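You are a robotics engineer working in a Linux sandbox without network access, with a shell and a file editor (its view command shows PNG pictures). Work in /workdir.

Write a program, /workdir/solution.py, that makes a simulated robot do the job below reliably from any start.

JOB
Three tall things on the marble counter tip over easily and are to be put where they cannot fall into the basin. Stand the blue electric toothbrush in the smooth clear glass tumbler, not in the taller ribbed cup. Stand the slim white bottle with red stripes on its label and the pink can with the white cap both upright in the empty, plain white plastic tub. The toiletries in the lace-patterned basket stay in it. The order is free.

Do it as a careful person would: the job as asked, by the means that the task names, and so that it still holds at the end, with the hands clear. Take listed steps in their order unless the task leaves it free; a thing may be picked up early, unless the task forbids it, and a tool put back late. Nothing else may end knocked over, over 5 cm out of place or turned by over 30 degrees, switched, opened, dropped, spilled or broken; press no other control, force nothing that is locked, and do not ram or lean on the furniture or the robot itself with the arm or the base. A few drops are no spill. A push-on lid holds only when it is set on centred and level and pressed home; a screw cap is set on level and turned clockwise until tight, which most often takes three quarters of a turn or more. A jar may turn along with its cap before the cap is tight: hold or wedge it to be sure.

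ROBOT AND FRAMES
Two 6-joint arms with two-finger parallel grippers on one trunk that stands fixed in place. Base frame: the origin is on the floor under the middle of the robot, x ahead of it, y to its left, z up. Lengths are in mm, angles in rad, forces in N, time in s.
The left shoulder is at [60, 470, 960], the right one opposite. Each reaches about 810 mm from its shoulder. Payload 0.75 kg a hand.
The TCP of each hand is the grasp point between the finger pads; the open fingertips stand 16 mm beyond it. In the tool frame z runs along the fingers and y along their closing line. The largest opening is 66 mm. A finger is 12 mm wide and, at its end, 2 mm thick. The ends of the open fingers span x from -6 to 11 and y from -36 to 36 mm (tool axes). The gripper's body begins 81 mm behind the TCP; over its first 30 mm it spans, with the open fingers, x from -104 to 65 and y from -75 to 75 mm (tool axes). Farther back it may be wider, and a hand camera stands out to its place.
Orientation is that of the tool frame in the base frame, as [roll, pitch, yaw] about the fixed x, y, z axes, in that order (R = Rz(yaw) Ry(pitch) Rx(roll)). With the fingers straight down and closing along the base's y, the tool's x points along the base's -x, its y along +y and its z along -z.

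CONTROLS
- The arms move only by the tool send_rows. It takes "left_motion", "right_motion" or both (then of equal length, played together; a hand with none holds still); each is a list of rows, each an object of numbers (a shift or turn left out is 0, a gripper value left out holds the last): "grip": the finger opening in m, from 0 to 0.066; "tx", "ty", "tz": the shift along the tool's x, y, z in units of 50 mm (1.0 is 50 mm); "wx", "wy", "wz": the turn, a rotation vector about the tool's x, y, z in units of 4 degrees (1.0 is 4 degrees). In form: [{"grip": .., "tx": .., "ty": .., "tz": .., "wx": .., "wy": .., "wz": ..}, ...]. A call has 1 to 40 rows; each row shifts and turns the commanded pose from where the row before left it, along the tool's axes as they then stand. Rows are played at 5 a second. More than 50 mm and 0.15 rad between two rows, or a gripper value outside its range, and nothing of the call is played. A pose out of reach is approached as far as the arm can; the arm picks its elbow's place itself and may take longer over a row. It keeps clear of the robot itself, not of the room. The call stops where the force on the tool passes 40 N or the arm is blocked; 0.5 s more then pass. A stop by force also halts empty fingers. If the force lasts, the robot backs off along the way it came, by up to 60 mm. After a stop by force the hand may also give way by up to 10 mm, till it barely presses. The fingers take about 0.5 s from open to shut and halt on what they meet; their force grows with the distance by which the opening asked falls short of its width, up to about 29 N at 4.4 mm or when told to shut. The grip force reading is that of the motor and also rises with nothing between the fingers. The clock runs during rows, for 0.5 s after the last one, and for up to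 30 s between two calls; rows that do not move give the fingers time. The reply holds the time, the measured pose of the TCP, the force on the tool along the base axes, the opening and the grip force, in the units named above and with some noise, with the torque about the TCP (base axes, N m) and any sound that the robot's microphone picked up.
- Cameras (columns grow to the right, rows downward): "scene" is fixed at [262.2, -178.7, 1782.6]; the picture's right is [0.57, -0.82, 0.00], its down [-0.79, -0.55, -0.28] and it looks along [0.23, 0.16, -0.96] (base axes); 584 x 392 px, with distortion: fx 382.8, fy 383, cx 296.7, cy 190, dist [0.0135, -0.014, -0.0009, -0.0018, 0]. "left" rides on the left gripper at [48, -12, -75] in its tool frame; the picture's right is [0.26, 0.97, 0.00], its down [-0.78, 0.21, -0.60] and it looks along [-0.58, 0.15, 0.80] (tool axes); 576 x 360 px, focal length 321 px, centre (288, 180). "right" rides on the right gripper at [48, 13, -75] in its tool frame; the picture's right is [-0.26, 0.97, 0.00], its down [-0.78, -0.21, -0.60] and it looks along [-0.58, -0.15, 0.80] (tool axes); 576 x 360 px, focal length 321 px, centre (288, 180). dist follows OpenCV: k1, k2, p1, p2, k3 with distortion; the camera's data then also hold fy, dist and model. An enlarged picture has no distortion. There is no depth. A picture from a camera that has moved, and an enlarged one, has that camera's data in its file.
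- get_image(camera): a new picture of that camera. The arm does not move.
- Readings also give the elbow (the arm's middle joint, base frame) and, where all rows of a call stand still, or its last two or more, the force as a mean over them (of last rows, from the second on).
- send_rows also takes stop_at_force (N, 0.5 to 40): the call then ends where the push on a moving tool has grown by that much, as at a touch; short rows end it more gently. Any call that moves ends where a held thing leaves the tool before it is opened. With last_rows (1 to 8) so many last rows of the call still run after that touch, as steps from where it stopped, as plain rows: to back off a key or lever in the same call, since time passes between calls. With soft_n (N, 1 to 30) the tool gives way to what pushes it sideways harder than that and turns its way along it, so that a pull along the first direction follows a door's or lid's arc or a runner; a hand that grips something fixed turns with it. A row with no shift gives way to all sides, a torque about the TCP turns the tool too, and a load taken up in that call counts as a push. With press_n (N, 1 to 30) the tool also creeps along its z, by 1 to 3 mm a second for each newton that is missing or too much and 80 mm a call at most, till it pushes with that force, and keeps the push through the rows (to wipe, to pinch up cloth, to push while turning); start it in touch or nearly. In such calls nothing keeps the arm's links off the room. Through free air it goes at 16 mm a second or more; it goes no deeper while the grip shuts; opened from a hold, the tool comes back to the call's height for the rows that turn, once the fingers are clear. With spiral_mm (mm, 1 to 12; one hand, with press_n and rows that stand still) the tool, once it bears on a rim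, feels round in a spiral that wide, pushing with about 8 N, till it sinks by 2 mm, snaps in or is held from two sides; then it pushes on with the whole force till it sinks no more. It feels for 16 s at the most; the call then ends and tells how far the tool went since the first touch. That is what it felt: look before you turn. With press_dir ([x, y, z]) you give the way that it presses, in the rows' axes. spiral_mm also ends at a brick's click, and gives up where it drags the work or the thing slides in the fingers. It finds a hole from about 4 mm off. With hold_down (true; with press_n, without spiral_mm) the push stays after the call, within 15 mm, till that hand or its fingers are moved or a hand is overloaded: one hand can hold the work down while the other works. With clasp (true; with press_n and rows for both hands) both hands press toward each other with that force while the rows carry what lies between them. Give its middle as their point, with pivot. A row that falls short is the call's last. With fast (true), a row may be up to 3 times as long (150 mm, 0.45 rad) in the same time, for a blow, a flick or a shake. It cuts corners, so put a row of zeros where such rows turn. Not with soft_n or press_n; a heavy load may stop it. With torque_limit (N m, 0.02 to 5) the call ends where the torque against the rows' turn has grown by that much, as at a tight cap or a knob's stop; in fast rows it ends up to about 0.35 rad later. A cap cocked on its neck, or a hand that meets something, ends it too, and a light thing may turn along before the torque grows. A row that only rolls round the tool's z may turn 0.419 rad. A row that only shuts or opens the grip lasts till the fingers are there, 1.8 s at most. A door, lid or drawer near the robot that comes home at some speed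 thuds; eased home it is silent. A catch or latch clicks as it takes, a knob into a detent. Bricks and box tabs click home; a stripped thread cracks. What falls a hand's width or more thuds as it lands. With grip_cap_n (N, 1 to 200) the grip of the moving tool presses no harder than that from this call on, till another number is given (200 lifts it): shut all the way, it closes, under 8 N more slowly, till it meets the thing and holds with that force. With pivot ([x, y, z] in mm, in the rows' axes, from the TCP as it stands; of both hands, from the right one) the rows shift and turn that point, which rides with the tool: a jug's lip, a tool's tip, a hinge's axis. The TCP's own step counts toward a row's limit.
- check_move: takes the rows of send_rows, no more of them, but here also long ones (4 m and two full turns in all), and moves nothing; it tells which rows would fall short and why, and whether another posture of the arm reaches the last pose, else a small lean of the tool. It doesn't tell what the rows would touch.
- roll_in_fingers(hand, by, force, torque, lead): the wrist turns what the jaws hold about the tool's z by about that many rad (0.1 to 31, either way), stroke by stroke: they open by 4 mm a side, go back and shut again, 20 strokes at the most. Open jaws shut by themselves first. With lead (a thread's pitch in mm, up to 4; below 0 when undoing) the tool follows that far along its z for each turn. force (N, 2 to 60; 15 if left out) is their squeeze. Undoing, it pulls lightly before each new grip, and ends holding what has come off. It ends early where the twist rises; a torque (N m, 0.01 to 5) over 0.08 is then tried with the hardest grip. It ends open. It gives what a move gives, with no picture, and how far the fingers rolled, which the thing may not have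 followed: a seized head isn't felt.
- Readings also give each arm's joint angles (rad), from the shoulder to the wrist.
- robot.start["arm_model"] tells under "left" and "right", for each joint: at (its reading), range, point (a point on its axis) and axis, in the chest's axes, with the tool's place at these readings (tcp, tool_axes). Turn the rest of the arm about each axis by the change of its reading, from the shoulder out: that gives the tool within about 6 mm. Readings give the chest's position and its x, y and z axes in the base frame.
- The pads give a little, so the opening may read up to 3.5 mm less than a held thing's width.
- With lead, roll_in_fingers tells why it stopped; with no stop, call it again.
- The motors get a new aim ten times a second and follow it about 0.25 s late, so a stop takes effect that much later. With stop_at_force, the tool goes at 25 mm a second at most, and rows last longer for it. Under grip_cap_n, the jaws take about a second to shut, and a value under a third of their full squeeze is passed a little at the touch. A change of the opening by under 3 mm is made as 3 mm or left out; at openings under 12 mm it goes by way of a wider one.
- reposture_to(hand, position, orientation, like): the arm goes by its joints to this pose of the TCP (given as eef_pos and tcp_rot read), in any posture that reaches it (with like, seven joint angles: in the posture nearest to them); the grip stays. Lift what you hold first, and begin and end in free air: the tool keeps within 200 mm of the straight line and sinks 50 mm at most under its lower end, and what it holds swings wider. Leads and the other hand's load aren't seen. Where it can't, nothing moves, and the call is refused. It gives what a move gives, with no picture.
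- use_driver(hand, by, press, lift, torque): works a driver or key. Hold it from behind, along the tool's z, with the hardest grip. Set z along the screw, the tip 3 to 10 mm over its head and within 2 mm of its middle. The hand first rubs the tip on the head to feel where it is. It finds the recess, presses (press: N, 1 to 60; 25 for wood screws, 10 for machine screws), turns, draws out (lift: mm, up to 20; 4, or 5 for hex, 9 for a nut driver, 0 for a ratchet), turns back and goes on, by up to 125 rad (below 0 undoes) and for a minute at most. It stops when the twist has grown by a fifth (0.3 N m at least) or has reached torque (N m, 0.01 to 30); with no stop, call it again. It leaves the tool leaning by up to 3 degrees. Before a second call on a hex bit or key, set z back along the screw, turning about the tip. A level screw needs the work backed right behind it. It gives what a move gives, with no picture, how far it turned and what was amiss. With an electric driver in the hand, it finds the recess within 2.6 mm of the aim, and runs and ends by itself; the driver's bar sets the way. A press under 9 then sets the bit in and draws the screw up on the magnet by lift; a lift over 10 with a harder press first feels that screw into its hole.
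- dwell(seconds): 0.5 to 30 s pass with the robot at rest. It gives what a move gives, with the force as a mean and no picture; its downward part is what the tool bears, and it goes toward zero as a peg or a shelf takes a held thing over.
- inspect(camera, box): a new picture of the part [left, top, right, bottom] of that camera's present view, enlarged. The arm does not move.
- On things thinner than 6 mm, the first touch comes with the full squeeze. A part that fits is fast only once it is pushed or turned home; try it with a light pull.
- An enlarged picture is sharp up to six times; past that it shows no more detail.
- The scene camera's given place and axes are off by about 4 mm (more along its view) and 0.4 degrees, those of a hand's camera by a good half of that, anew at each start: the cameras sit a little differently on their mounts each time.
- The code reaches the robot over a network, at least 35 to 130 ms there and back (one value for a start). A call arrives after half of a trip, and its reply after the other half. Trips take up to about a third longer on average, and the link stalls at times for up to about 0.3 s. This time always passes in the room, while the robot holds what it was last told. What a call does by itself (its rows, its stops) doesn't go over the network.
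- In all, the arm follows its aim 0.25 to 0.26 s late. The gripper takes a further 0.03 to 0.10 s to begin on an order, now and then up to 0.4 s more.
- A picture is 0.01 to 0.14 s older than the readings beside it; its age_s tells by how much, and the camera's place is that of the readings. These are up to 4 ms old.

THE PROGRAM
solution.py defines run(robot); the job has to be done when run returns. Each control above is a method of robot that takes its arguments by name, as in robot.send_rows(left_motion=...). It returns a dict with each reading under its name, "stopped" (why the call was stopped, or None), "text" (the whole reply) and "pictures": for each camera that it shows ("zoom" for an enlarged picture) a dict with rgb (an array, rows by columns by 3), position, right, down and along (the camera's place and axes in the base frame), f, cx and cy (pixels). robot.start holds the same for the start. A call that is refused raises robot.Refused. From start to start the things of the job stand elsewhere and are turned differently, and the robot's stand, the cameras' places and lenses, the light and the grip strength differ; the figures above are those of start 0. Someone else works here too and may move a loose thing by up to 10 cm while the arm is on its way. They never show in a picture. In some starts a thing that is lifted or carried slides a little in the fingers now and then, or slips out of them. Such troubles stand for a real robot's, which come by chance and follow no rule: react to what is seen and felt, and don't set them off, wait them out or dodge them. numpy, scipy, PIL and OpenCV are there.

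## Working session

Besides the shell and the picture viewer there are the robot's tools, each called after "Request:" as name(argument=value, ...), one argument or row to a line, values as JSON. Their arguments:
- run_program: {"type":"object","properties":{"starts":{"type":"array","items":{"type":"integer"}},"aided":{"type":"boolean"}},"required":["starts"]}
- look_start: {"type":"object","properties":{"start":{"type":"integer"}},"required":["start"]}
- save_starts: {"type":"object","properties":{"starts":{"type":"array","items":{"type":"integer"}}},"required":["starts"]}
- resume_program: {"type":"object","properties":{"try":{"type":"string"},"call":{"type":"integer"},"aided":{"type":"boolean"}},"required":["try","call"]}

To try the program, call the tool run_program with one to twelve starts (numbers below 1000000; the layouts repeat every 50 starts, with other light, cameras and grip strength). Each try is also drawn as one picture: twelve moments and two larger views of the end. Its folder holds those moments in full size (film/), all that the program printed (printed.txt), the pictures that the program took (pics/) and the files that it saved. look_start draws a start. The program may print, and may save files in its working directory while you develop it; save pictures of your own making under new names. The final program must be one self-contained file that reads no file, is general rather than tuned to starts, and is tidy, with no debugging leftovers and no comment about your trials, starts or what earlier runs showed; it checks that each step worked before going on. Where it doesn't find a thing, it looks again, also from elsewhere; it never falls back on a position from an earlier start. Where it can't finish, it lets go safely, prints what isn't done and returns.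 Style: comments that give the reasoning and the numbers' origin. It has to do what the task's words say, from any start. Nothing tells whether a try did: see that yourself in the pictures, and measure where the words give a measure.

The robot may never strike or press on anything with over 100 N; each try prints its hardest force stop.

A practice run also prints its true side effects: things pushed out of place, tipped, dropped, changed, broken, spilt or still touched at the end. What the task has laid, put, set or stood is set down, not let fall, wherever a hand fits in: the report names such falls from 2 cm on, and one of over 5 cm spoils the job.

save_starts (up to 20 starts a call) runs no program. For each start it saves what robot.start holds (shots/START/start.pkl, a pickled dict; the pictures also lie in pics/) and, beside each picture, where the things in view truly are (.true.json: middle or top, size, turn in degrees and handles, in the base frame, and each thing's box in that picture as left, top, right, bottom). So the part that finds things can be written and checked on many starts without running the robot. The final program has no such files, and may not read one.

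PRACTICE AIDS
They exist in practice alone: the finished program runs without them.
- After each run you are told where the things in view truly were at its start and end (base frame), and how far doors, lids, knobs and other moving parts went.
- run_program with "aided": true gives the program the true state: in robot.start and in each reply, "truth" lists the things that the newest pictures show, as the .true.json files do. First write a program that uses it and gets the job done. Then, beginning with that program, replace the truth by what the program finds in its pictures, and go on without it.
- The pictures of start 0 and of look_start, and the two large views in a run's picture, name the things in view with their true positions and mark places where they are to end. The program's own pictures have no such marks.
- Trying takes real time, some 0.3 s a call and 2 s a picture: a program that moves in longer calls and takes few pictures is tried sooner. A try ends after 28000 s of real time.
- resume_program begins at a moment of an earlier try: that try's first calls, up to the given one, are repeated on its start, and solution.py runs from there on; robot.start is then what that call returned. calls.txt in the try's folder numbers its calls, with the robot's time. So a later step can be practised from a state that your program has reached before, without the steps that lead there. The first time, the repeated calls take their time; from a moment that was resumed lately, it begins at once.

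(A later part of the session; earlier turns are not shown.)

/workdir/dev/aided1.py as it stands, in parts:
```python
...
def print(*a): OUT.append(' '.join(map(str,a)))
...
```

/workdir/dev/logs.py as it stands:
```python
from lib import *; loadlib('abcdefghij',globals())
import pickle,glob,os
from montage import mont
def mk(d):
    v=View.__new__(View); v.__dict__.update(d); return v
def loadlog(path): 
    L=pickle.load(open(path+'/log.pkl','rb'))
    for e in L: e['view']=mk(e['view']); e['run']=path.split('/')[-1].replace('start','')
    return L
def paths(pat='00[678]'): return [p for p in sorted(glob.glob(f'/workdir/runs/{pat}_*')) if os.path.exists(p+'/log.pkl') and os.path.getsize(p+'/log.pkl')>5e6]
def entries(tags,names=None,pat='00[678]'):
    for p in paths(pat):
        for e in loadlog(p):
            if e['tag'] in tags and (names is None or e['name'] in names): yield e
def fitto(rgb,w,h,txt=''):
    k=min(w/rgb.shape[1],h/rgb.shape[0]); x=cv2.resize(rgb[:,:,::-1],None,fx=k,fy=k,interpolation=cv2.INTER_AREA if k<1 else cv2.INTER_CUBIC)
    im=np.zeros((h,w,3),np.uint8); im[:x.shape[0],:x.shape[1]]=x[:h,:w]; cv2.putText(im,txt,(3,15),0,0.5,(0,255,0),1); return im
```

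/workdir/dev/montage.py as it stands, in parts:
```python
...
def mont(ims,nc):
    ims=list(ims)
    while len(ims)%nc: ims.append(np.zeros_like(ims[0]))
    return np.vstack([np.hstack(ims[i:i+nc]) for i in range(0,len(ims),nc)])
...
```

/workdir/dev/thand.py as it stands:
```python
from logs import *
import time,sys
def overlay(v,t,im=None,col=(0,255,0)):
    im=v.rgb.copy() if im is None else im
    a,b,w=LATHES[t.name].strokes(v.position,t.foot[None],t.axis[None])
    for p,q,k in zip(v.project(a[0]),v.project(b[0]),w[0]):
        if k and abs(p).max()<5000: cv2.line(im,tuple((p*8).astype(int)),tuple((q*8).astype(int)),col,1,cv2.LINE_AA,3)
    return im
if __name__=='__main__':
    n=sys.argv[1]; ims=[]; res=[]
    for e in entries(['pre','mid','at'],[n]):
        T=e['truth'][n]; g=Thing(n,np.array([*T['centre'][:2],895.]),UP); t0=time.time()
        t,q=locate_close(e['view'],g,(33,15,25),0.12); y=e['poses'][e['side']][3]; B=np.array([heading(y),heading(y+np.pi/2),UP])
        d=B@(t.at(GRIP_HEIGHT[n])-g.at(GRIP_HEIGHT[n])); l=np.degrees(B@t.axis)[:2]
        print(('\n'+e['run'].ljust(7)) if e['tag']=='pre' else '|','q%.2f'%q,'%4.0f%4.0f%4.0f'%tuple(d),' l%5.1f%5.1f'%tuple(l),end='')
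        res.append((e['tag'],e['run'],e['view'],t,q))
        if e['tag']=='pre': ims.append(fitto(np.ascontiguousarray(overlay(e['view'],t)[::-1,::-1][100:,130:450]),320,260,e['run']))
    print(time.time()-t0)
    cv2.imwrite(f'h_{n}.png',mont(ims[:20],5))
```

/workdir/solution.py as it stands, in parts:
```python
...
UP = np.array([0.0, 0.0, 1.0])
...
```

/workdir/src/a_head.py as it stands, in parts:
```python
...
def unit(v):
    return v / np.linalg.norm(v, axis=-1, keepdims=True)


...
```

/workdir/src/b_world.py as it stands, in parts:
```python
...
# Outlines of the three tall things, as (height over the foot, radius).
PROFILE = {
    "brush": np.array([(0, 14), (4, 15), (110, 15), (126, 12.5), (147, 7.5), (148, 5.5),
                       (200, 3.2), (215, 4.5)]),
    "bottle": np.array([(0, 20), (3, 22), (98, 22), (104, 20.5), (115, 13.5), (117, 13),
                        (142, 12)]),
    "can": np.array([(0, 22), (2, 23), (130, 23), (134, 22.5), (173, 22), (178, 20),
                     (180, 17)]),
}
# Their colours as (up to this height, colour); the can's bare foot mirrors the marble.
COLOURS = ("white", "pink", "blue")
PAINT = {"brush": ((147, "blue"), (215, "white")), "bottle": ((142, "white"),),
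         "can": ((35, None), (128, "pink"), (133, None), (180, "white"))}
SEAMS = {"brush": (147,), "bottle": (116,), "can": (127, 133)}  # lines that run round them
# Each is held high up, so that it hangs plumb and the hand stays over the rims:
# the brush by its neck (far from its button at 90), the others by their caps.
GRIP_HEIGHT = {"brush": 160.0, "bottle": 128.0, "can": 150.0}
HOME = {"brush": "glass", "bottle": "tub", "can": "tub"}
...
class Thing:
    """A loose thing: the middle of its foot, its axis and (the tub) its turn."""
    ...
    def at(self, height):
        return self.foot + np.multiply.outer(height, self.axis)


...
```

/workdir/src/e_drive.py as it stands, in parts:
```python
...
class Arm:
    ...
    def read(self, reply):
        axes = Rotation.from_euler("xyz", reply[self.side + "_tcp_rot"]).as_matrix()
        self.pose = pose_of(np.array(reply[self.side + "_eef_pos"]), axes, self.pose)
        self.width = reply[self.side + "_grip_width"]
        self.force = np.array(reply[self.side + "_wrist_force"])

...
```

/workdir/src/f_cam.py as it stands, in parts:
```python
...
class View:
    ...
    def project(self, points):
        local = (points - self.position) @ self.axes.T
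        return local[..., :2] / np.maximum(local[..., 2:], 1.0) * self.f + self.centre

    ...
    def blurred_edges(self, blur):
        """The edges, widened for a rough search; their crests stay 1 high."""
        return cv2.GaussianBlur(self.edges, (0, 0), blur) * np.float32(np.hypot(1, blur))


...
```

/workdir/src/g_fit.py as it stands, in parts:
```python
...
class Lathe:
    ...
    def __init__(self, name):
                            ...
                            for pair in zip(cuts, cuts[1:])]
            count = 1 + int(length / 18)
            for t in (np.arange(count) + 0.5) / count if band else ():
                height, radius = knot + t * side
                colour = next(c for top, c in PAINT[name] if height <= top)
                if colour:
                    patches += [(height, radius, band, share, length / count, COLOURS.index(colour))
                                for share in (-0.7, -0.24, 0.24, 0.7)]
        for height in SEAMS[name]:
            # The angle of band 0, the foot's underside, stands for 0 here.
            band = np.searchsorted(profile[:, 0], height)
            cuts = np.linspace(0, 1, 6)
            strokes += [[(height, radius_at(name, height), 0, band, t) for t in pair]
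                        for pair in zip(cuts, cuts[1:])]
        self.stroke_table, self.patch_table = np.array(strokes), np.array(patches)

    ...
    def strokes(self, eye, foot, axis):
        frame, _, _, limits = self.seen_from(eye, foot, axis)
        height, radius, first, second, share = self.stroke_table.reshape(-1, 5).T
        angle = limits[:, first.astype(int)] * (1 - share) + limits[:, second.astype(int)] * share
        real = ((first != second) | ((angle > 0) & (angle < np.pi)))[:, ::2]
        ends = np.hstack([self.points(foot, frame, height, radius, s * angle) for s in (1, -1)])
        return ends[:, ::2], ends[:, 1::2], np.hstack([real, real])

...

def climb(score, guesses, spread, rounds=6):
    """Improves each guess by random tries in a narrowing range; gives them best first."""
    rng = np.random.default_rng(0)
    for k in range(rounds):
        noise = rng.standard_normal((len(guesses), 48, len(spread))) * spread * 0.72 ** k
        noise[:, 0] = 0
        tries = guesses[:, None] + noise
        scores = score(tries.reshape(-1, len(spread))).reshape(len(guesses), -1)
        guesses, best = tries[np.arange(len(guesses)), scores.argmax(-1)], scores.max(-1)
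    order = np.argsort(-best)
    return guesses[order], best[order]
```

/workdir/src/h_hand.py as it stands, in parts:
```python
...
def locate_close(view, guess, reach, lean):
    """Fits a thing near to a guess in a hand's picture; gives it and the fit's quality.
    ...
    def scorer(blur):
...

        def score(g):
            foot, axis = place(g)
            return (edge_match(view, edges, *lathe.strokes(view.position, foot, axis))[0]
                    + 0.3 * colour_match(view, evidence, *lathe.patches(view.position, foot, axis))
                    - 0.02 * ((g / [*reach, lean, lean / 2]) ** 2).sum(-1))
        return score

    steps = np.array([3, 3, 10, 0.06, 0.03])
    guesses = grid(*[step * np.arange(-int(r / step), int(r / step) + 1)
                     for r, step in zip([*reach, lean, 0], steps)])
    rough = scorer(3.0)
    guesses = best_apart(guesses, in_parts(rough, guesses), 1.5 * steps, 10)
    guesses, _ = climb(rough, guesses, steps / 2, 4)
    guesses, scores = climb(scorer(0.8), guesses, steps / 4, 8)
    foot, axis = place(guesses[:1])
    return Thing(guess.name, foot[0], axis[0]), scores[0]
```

```bash
cd /workdir; python - <<'E'
p='/workdir/src/b_world.py'; s=open(p).read()
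a=s.index('PROFILE = {'); b=s.index('# Their colours')
s=s[:a]+'''PROFILE = {
    "brush": np.array([(0, 15), (106, 15), (123, 12.2), (146, 7.3), (146.5, 6.1), (200, 2.8),
                       (215, 3.9)]),
    "bottle": np.array([(0, 22), (99, 22), (103, 20.1), (116, 12.7), (142, 12.2)]),
    "can": np.array([(0, 22.7), (176, 22.7), (178.8, 21.5), (180, 18.7)]),
}
'''+s[b:]
s=s.replace('''((147, "blue"), (215''','''((146.5, "blue"), (215''').replace('(128, "pink"), (133, None)','(133, "pink"), (138, None)').replace('''"brush": (147,), "bottle": (116,), "can": (127, 133)''','''"brush": (146,), "bottle": (116,), "can": (133, 138)''')
s=s.replace('"bottle": 128.0, "can": 150.0','"bottle": 127.0, "can": 148.0')
open(p,'w').write(s)
p='/workdir/src/h_hand.py'; s=open(p).read()
s=s.replace('''    steps = np.array([3, 3, 10, 0.06, 0.03])
''','''    # Each step moves the outline by 5 to 7 pixels.
    steps = np.array([0.022, 0.022, 0.075, 0, 0]) * np.linalg.norm(centre - view.position) + [0, 0, 0, 0.05, 0.03]
''').replace('rough = scorer(3.0)','rough = scorer(4.0)').replace('''steps, 10)
    guesses, _ = climb(rough, guesses, steps / 2, 4)
    guesses, scores = climb(scorer(0.8), guesses, steps / 4, 8)''','''steps, 12)
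    guesses, _ = climb(scorer(2.5), guesses, steps / 2, 5)
    guesses, scores = climb(scorer(0.8), guesses[:6], steps / 4, 10)''')
open(p,'w').write(s)
E
cd dev; python thand.py can > /tmp/a & cd dev;  python thand.py brush > /tmp/c; wait; cat /tmp/a /tmp/c
```

```text
006_0   q0.76   -4   1   2  l  0.5 -0.8| q0.82    0   1  -1  l  1.2  0.2| q0.82   -0   1  -2  l  0.4  0.1
007_1   q0.79   -6   7   1  l -1.2  1.9| q0.88   -1   9  -2  l -0.6  2.0| q0.85   -1   9  -2  l -0.2  1.0
007_18  q0.81    4   3  -4  l  0.5  3.0| q0.82    4   4  -3  l  0.8  2.6| q0.85    4   2  -2  l -0.2  2.8
007_18  q0.79    5   3  -4  l  1.4  3.0| q0.80    5   3  -3  l  0.8  2.8| q0.83    3   2  -2  l -1.0  2.9
007_3   q0.76    2   1   3  l -1.2  2.8| q0.80    5   2   1  l -1.3  2.7| q0.79    5   2  -1  l  0.5  2.5
007_4   q0.82   -1  -4  -3  l -0.0  0.5| q0.82   -1  -4  -3  l  0.1  0.6| q0.83   -2  -4  -2  l -0.8  0.4
007_5   q0.64    6  17  -0  l  1.2  0.7| q0.74   -3  12   2  l  0.1  0.5| q0.78   -6  11   2  l -0.4  1.0
007_6   q0.78    6   2  -5  l  1.5  0.2| q0.86    3   3  -5  l  1.3 -0.4| q0.84    3   3  -4  l  0.7 -0.5
007_6   q0.73    6   5  -5  l -0.1 -0.7| q0.87    5   5  -5  l  1.3 -0.5| q0.84    5   4  -4  l  0.5 -0.3
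008_10  q0.75    4 -11  -9  l -0.2 -1.6| q0.74   10 -13  -8  l  0.5 -1.5| q0.76    7 -10  -7  l  0.2 -1.6
008_11  q0.79    1   4  -2  l -0.5  0.6| q0.77    1   2  -3  l -0.5  0.7| q0.78   -1   0  -4  l -1.2  0.6
008_12  q0.77   -7  12   0  l -1.6 -1.0| q0.79   -6  10  -0  l -1.8 -0.9| q0.85   -2   8  -2  l  0.8  0.2
008_13  q0.83    3   2  -3  l  1.6  0.8| q0.82    3   2  -2  l  1.7  1.0| q0.82    2   1  -1  l -0.7  1.0
008_14  q0.76   -1  16 -16  l  1.0  2.4| q0.76    2  15 -15  l -0.3  2.3| q0.69    8  11 -12  l  2.2  1.8
008_15  q0.69    2   5   1  l  0.4 -0.8| q0.71   -6   4   1  l  0.1 -0.0| q0.88   -1   4   2  l -1.0 -0.6
008_17  q0.82   -4 -17 -10  l -0.6 -2.1| q0.77   -2 -16  -9  l -0.7 -1.7| q0.79    2 -13  -7  l  0.3  0.7
008_2   q0.69   -1 -19   4  l -0.7  2.5| q0.79   -4 -18   3  l -1.2  3.0| q0.82   -5 -13   3  l -1.6  5.9
008_7   q0.76   -3 -16   2  l -1.4 -3.0| q0.81   -2 -15   0  l -0.7 -2.8| q0.84   -4 -13  -1  l -0.3 -2.1
008_8   q0.79  -13  -1  -4  l -2.4  3.1| q0.87   -9   1  -4  l -0.1  3.9| q0.89   -9   3  -1  l -1.7  3.5
008_9   q0.74   12  20 -15  l  1.4  5.0| q0.73   13  20 -13  l  0.8  5.4| q0.63   25  15  -7  l  1.1  5.8
008_9   q0.73   12  21 -15  l  0.9  4.7| q0.71   14  20 -13  l  1.0  4.9| q0.71   20  13  -9  l  2.5  3.00.6383256912231445

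006_0   q0.74   -2  -0  -2  l  1.3  1.0| q0.87   -3   0  -2  l  0.0  1.0| q0.86   11  -1  -5  l  0.4  1.3
007_1   q0.71    3   3 -13  l -0.9  0.4| q0.75    4   4 -10  l  1.3  0.8| q0.71   12   4 -13  l  2.1  1.0
007_18  q0.78    1   3  -2  l  0.4  2.9| q0.80   -0   2  -1  l  1.2  3.0| q0.78    5   2  -2  l  0.4  3.2
007_3   q0.74    2  10 -11  l  0.4  2.0| q0.76    3   9  -9  l  1.8  1.9| q0.81    5   7  -8  l -0.2  2.3
007_4   q0.75   -2  -2  -2  l -0.1 -0.0| q0.79   -5  -2  -1  l  0.7  0.0| q0.73    3  -3  -1  l  0.2 -0.5
007_5   q0.68   -5   2   2  l  0.9  3.2| q0.71    4   4  -0  l  0.3  3.8| q0.79   -5   4   0  l  0.6  2.6
007_6   q0.74   -3   1   2  l  1.2 -1.3| q0.76   29  -2  -4  l  0.8 -0.7| q0.70   15  -0  -2  l  0.1 -0.5
008_10  q0.68   -1  -6   5  l  0.5 -1.4| q0.74    9  -8   2  l  0.8 -1.5| q0.78    7  -8   1  l -0.0 -1.3
008_11  q0.70   -6   6  -1  l  0.6 -0.5| q0.70    4   4  -2  l  0.1  0.3| q0.75    1   1  -3  l  1.8  0.0
008_12  q0.80   -3  10  -4  l -0.3 -1.1| q0.80   -7   9  -3  l -0.3 -1.7| q0.73    7   6  -5  l -0.4  0.4
008_13  q0.67   -5   4  -6  l  1.3  1.1| q0.70   23   4 -11  l  1.0  0.8| q0.70    8   4  -5  l -0.3  1.3
008_14  q0.63    8  13 -24  l  0.4  2.2| q0.69    4  12 -19  l  1.3  2.3| q0.73    2  11 -14  l  0.9  2.7
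008_15  q0.82    6   4   2  l  0.1 -1.3| q0.82   -1   4   2  l -1.7 -1.6| q0.75    4   3   3  l  1.2 -0.5
008_17  q0.79   -5 -13 -12  l  0.7  0.0| q0.76   -3 -13 -10  l  0.7 -0.1| q0.77   -2 -12  -8  l  0.1  0.2
008_2   q0.75   -3  -2   6  l -1.6  0.4| q0.75   -5  -3   5  l -0.1  0.1| q0.77   -3  -3   3  l -0.2  0.1
008_7   q0.67   -2 -20  18  l -0.3 -4.7| q0.69   -3 -20  16  l -0.3 -2.9| q0.77   -3 -21  13  l -0.8 -2.9
008_8   q0.80  -16  16  -0  l -0.4  1.5| q0.76  -19  14  -0  l  0.1  0.3| q0.73   -9  12   3  l  0.4  1.9
008_9   q0.76    4  12 -20  l  0.2  3.2| q0.78    4  10 -17  l  2.1  3.7| q0.83    9   8 -15  l  0.2  4.20.6359157562255859bash: cd: dev: No such file or directory
```

```bash
cd /workdir; python - <<'E'
p='/workdir/src/g_fit.py'; s=open(p).read()
a=s.index('def climb(')
s=s[:a]+'''def climb(score, guesses, spread, rounds):
    """Improves each guess by random tries; gives them and their scores, best first.

    The cloud of tries takes on the shape of its best ones, and so follows ridges.
    """
    rng = np.random.default_rng(0)
    count, size = guesses.shape
    cloud = np.tile(np.diag(np.square(spread, dtype=float)), (count, 1, 1))
    for _ in range(rounds):
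        steps = rng.standard_normal((count, 64, size)) @ np.linalg.cholesky(cloud).swapaxes(1, 2)
        steps[:, 0] = 0
        scores = score((guesses[:, None] + steps).reshape(-1, size)).reshape(count, -1)
        elite = np.take_along_axis(steps, np.argsort(-scores)[:, :8, None], 1)
        guesses = guesses + np.average(elite, 1, 0.7 ** np.arange(8))
        cloud = 0.45 * cloud + 0.55 * elite.swapaxes(1, 2) @ elite / 8
    scores = score(guesses)
    return guesses[np.argsort(-scores)], -np.sort(-scores)
'''
s=s.replace('''        real = ((first != second) | ((angle > 0) & (angle < np.pi)))[:, ::2]
''','''        # A band that faces the camera all round, or nowhere, has no outline.
        weight = ((first != second) | ((angle > 0) & (angle < np.pi)))[:, ::2] * self.weights
''').replace('np.hstack([real, real])','np.hstack([weight, weight])')
s=s.replace('''        for height in SEAMS[name]:''','''        # Seams are short, but little else tells height and distance: they count threefold.
        self.weights = np.array([1.0] * len(strokes) + [3.0 / len(SEAMS[name])] * 5 * len(SEAMS[name]))
        for height in SEAMS[name]:''')
open(p,'w').write(s)
p='/workdir/src/h_hand.py'; s=open(p).read()
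s=s.replace('guesses[:6], steps / 4, 10)','guesses[:4], steps / 4, 14)')
open(p,'w').write(s)
E
cd dev; python thand.py bottle > /tmp/a & python thand.py brush > /tmp/c; wait; cat /tmp/a /tmp/c; python thand.py can
```

```text
006_0   q0.71   -7  -7   3  l -0.4 -1.1| q0.58   -4  -7   1  l -1.5 -2.1| q0.71   -7  -7   1  l  0.2 -1.8
007_1   q0.69   -2 -10   6  l -0.9 -1.3| q0.58   17 -10   2  l  1.3 -0.1| q0.66   -2  -8   4  l -1.2 -2.0
007_18  q0.75    5   2  -4  l -0.2 -3.2| q0.77    4   3  -3  l  0.8 -2.8| q0.74    4   3  -2  l  1.1 -2.8
007_3   q0.69   -8 -19  10  l  0.8  0.3| q0.72   -7 -17   8  l -0.0  0.1| q0.66   -7 -15   6  l -1.5 -0.1
007_4   q0.80   -3  -3   0  l  0.0 -3.7| q0.84   -3  -3  -0  l  0.7 -4.0| q0.80   -3  -2  -0  l  0.1 -3.7
007_5   q0.77  -17 -12  -4  l  0.8  0.4| q0.75  -16 -10  -4  l  0.7  0.2| q0.71  -16  -7  -2  l  1.1  0.5
007_6   q0.83   -3  -1   8  l -1.0  0.2| q0.86   -3  -1   7  l -0.3  0.3| q0.72   -2  -0   6  l -1.1  0.1
008_10  q0.78   -0   2 -11  l  2.3 -0.5| q0.82    0   2 -10  l  2.5 -0.5| q0.78    0   3  -9  l  1.9 -0.3
008_11  q0.76   -2  -1  -3  l  1.7  0.6| q0.84   -1  -0  -2  l -0.7  0.1| q0.84   -1  -1  -2  l  0.9  0.5
008_12  q0.66   -1   8  -9  l  1.0  0.5| q0.73   -1   8  -8  l  3.5  0.6| q0.77   -1   7  -5  l  1.5  0.6
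008_13  q0.78    1   2  -1  l  2.7  0.7| q0.73    3   2  -2  l -0.3  1.3| q0.68    2   1  -1  l  1.6  0.7
008_14  q0.70  -10 -23  10  l -0.8 -1.0| q0.67  -10 -22   7  l -0.1 -0.9| q0.59    3 -18   4  l  0.1 -2.2
008_15  q0.76   -1  -6  14  l -2.2  2.1| q0.82   -2  -7  12  l -2.2  1.8| q0.75   -1  -7   9  l -1.4  1.1
008_17  q0.65    7  19 -12  l  0.7  3.5| q0.71    8  19 -10  l  3.0  4.3| q0.71   15  18  -6  l -0.3  2.8
008_2   q0.81   -5 -17   8  l -1.9  3.4| q0.83   -4 -17   5  l -0.9  3.5| q0.73   -6 -16   3  l  1.4  3.4
008_7   q0.85   -2 -11   1  l -0.3 -2.9| q0.83   -3 -11  -0  l -0.0 -3.0| q0.70   -2 -11  -2  l  2.1 -2.4
008_8   q0.87    7   8  -2  l  0.0 -0.9| q0.86    8   6  -2  l  1.0 -0.7| q0.87    8   5  -2  l  0.7 -0.9
008_8   q0.82    6   9  -3  l  0.2 -1.0| q0.87    7   8  -3  l  1.1 -0.9| q0.84    8   6  -3  l  1.7 -1.1
008_9   q0.80    1  -1   1  l  0.4 -3.7| q0.80    2  -1   1  l -0.4 -4.0| q0.76    1  -0   1  l -0.3 -3.60.6079196929931641

006_0   q0.76   -2  -0  -2  l -1.0  1.1| q0.87   -3   0  -2  l -0.1  1.0| q0.88   11  -1  -5  l  0.6  1.3
007_1   q0.74    3   3 -13  l -1.1  0.4| q0.71   19   2 -16  l  2.6  1.2| q0.70   12   4 -12  l  2.7  0.9
007_18  q0.79    1   3  -2  l  0.2  2.9| q0.81    0   2  -1  l  0.8  3.1| q0.79    4   2  -2  l -0.3  3.2
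007_3   q0.75    2  10 -10  l  1.0  2.0| q0.77    3   9  -9  l  1.1  1.9| q0.82    5   7  -8  l -0.3  2.3
007_4   q0.76   -3  -2  -2  l -0.7  0.1| q0.80   -5  -2  -1  l  1.2  0.0| q0.71   -4  -1  -2  l  0.1  0.1
007_5   q0.71    0   2  -1  l  0.0  3.8| q0.69    6   3  -3  l  2.6  3.9| q0.81   -5   4  -0  l -0.2  2.6
007_6   q0.72   26  -1  -3  l  0.1 -0.5| q0.77   29  -2  -4  l  0.6 -0.7| q0.73   14   0  -2  l  1.4 -0.6
008_10  q0.69   19  -9   0  l -0.2 -0.5| q0.76    9  -8   2  l  2.1 -1.7| q0.81    8  -9   1  l -0.5 -1.2
008_11  q0.72    3   6  -3  l  0.8  0.0| q0.71    4   4  -3  l -0.5  0.3| q0.77    2   1  -3  l  2.4 -0.0
008_12  q0.82   -2  10  -4  l -0.3 -1.1| q0.82   -9   9  -3  l  1.5 -1.7| q0.76    7   6  -5  l -0.1  0.4
008_13  q0.66   30   4 -14  l  1.0  0.7| q0.71   22   4 -11  l  0.9  0.8| q0.71    8   4  -6  l -0.2  1.3
008_14  q0.66    7  13 -23  l  0.8  2.1| q0.71    5  12 -19  l  1.0  2.5| q0.70   12  11 -17  l  0.9  2.1
008_15  q0.85    3   5   2  l  1.5 -1.5| q0.86   -0   4   2  l -0.5 -1.7| q0.80    1   4   2  l  1.3 -0.3
008_17  q0.78   -5 -14 -12  l  0.2  0.2| q0.75   -3 -13 -10  l  0.4 -0.0| q0.76   -2 -12  -8  l -0.0  0.3
008_2   q0.76   -5  -2   6  l  1.2  0.0| q0.77   -4  -3   5  l -0.3  0.2| q0.79   -3  -3   3  l  0.3 -0.1
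008_7   q0.69   -5 -20  18  l  0.1 -5.0| q0.71   -3 -20  16  l -0.6 -2.9| q0.78   -3 -21  13  l -0.6 -2.9
008_8   q0.80  -15  16  -0  l -0.3  1.6| q0.78    9  14  -5  l  0.1  1.3| q0.72   -6  11  -3  l  0.9  2.6
008_9   q0.77    3  12 -20  l  0.8  3.3| q0.79    4  10 -18  l  1.7  3.7| q0.84    9   8 -15  l  0.5  4.20.7225077152252197

006_0   q0.81   -3   0   2  l -1.3  0.2| q0.83    0   1  -1  l  0.1  0.0| q0.83   -0   1  -2  l  0.7  0.0
007_1   q0.79    2   8  -3  l -1.2  0.5| q0.88   -2   9  -1  l -0.7  1.9| q0.86   -1   9  -3  l  0.1  0.9
007_18  q0.83    4   3  -4  l  0.6  3.0| q0.84    4   4  -3  l  1.0  2.6| q0.85    4   2  -2  l -0.6  2.9
007_18  q0.82    5   3  -4  l  2.0  3.1| q0.83    5   3  -3  l  0.0  3.1| q0.84    4   2  -2  l -1.6  3.2
007_3   q0.79    3   1   3  l -2.7  2.7| q0.84    4   2   1  l -2.4  2.7| q0.82    5   2  -1  l -0.7  2.6
007_4   q0.85   -1  -4  -3  l  0.2  0.4| q0.84   -1  -4  -3  l  0.2  0.5| q0.84   -2  -4  -3  l -0.5  0.4
007_5   q0.65    2  17   2  l  0.0  0.1| q0.76   -4  12   2  l  0.3  1.5| q0.78   -6  11   2  l -1.2  0.9
007_6   q0.80    5   2  -5  l  1.0 -0.1| q0.87    3   3  -4  l  0.9 -0.5| q0.86    3   3  -5  l  1.4 -0.8
007_6   q0.76    6   6  -5  l  0.4 -0.7| q0.89    5   5  -5  l  1.4 -0.5| q0.85    5   4  -4  l  0.8 -0.3
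008_10  q0.78    4 -11  -9  l -1.2 -1.3| q0.77   10 -13  -9  l  1.1 -1.9| q0.76    7 -10  -7  l  0.1 -1.5
008_11  q0.81    1   4  -2  l -0.6  0.7| q0.79    1   2  -2  l -0.6  0.7| q0.79   -1   0  -4  l -1.0  0.6
008_12  q0.75    1  13  -3  l  0.6  0.5| q0.80   -6  10   0  l -2.4 -0.9| q0.90   -3   9  -1  l -0.3 -0.5
008_13  q0.85    3   3  -2  l  1.0  0.8| q0.84    3   2  -2  l  1.9  1.0| q0.84    2   1  -1  l -0.5  1.0
008_14  q0.78   -1  16 -16  l  1.2  2.4| q0.78    2  15 -15  l -0.2  2.3| q0.71    8  11 -12  l  2.2  1.8
008_15  q0.73    2   4   1  l  0.2 -0.9| q0.77   -3   4   2  l -2.2 -0.6| q0.89   -1   4   2  l -1.2 -0.5
008_17  q0.83   -4 -17 -10  l -0.5 -2.1| q0.79   -2 -16  -9  l -0.8 -1.7| q0.80    2 -13  -7  l  0.6  0.5
008_2   q0.71   -1 -19   4  l -1.1  2.7| q0.80   -4 -18   3  l -1.8  3.0| q0.84   -5 -13   4  l -2.1  6.0
008_7   q0.80   -3 -16   3  l -2.9 -2.8| q0.83   -3 -15   1  l -1.2 -3.0| q0.84   -4 -13  -1  l -0.5 -2.1
008_8   q0.82   -9  -2  -5  l -0.0  3.6| q0.89   -9   1  -4  l  0.2  3.8| q0.88   -9   3  -1  l -1.8  3.7
008_9   q0.77   11  20 -15  l  2.7  5.0| q0.78   13  20 -13  l  2.0  5.1| q0.68   23  15  -8  l  3.0  3.3
008_9   q0.76   13  21 -15  l  0.9  4.6| q0.77   13  20 -14  l  2.8  5.1| q0.75   19  13  -9  l  4.0  2.70.6661694049835205
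```

```bash
cd /workdir/dev; cat >> thand.py <<'E'
def closeup(e,t,w=400,h=560):
    v=e['view']; n=t.name
    big=mk({**{k:v.__dict__[k] for k in ('position','axes')},'rgb':cv2.resize(v.rgb,None,fx=2,fy=2,interpolation=cv2.INTER_CUBIC),'f':v.f*2,'centre':v.centre*2+.5})
    im=overlay(big,t); c=int(np.clip(big.project(t.at(GRIP_HEIGHT[n]))[0]-w//2,0,1152-w))
    return np.ascontiguousarray(im[:h,c:c+w][::-1,::-1,::-1])
E
python - <<'E'
from thand import *
ims=[]
for n,r,tag in (('brush','007_start6','pre'),('brush','007_start6','mid'),('brush','008_start13','pre'),('brush','008_start10','pre'),('brush','007_start1','mid'),('brush','006_start0','at'),('bottle','007_start1','mid'),('bottle','008_start14','at')):
    e=[e for e in loadlog('/workdir/runs/'+r) if e['name']==n and e['tag']==tag][0]
    T=e['truth'][n]; g=Thing(n,np.array([*T['centre'][:2],895.]),UP)
    t,q=locate_close(e['view'],g,(33,15,25),0.12); ims.append(closeup(e,t))
cv2.imwrite('o.png',mont(ims,4))
E
```

```text
(no output)
```

View /workdir/dev/o.png

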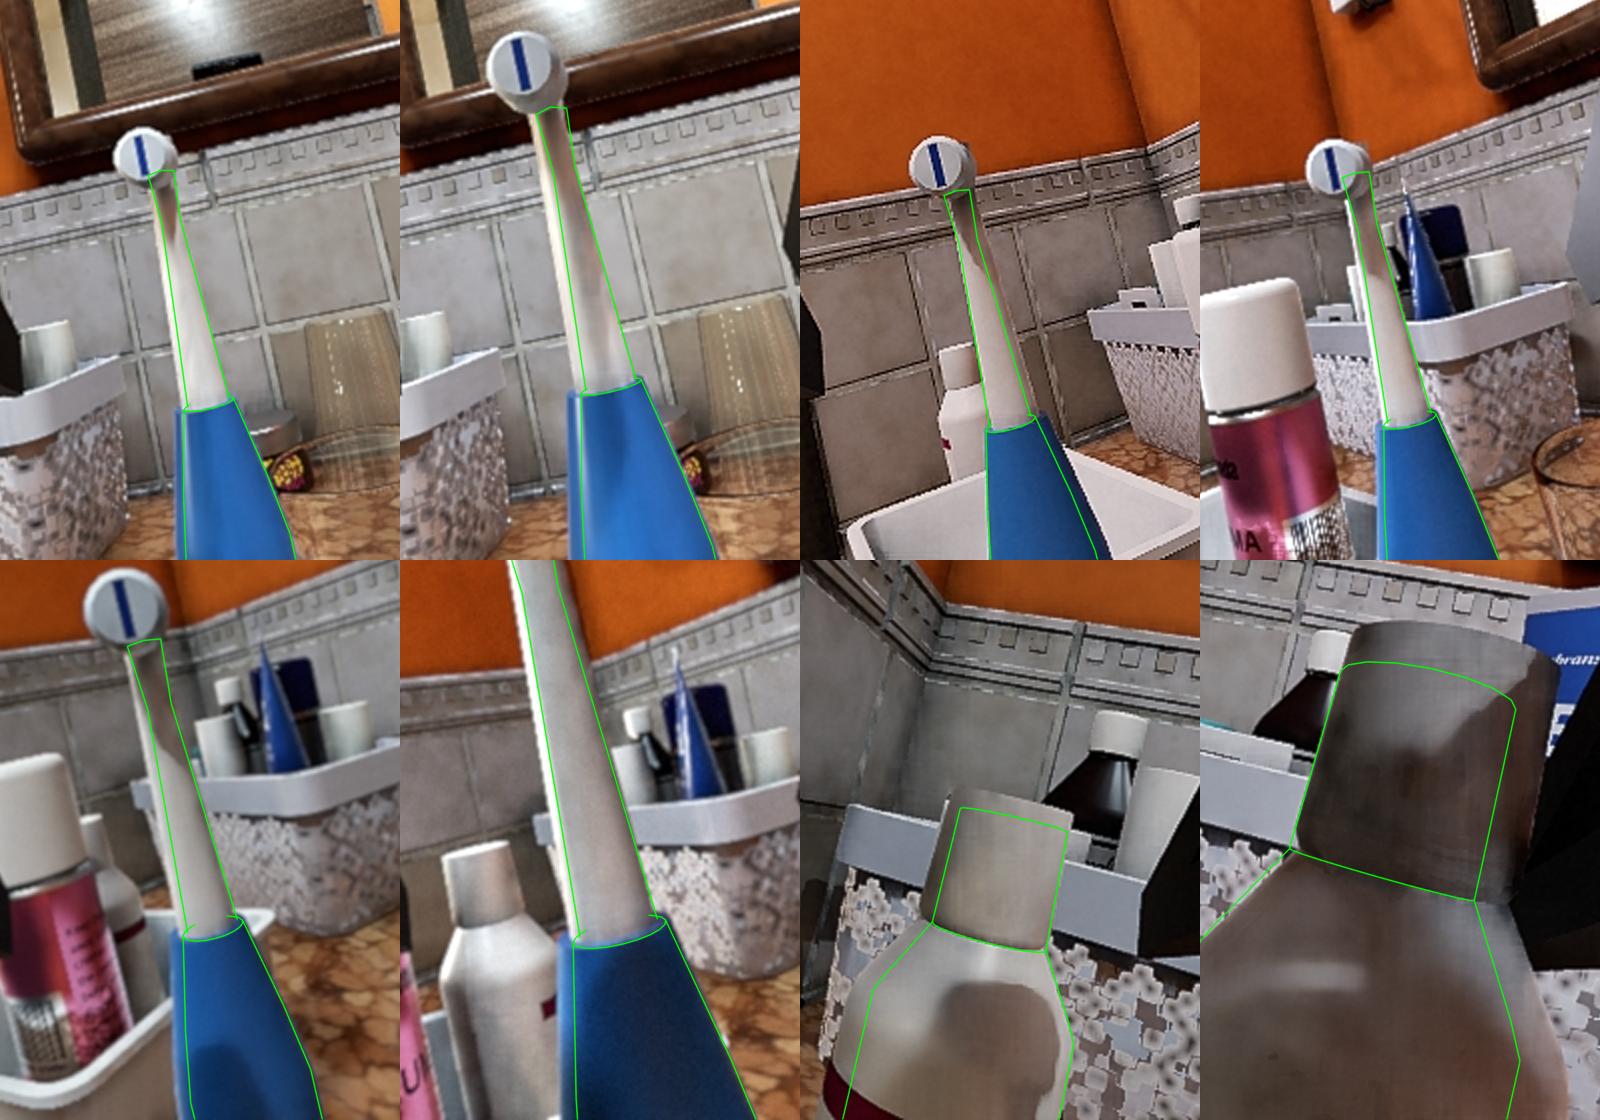

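```bash
cd /workdir/dev; python - <<'E'
from thand import *
ims=[]
for n,r,tag in (('brush','007_start6','pre'),('brush','008_start13','pre'),('brush','008_start15','pre'),('brush','008_start8','pre')):
    e=[e for e in loadlog('/workdir/runs/'+r) if e['name']==n and e['tag']==tag][0]; v=e['view']
    T=e['truth'][n]; g=Thing(n,np.array([*T['centre'][:2],895.]),UP)
    aw=unit(g.at(160)-v.position); o=[]
    for d in range(-25,31,5):
        t,q=locate_close(v,replace(g,foot=g.foot+d*aw),(33,15,.5),0.12); o.append(q)
        if d==0: t0=t
    print(r,np.round(o,2))
    ims.append(closeup(e,t0,300,560))
    E=np.linalg.norm(v.blurred_edges(0.8),axis=-1); e2=dict(e,view=mk({**v.__dict__,'rgb':np.dstack([np.clip(E*255,0,255).astype(np.uint8)]*3)})); ims.append(closeup(e2,t0,300,560))
cv2.imwrite('o.png',mont(ims,4))
E
```

```text
007_start6 [0.53 0.55 0.57 0.68 0.73 0.73 0.74 0.72 0.7  0.7  0.73 0.74]
008_start13 [0.47 0.52 0.6  0.63 0.68 0.68 0.63 0.61 0.62 0.65 0.67 0.69]
008_start15 [0.61 0.68 0.75 0.76 0.83 0.84 0.84 0.83 0.79 0.75 0.75 0.73]
008_start8 [0.76 0.8  0.79 0.74 0.7  0.69 0.7  0.68 0.67 0.65 0.66 0.69]
```

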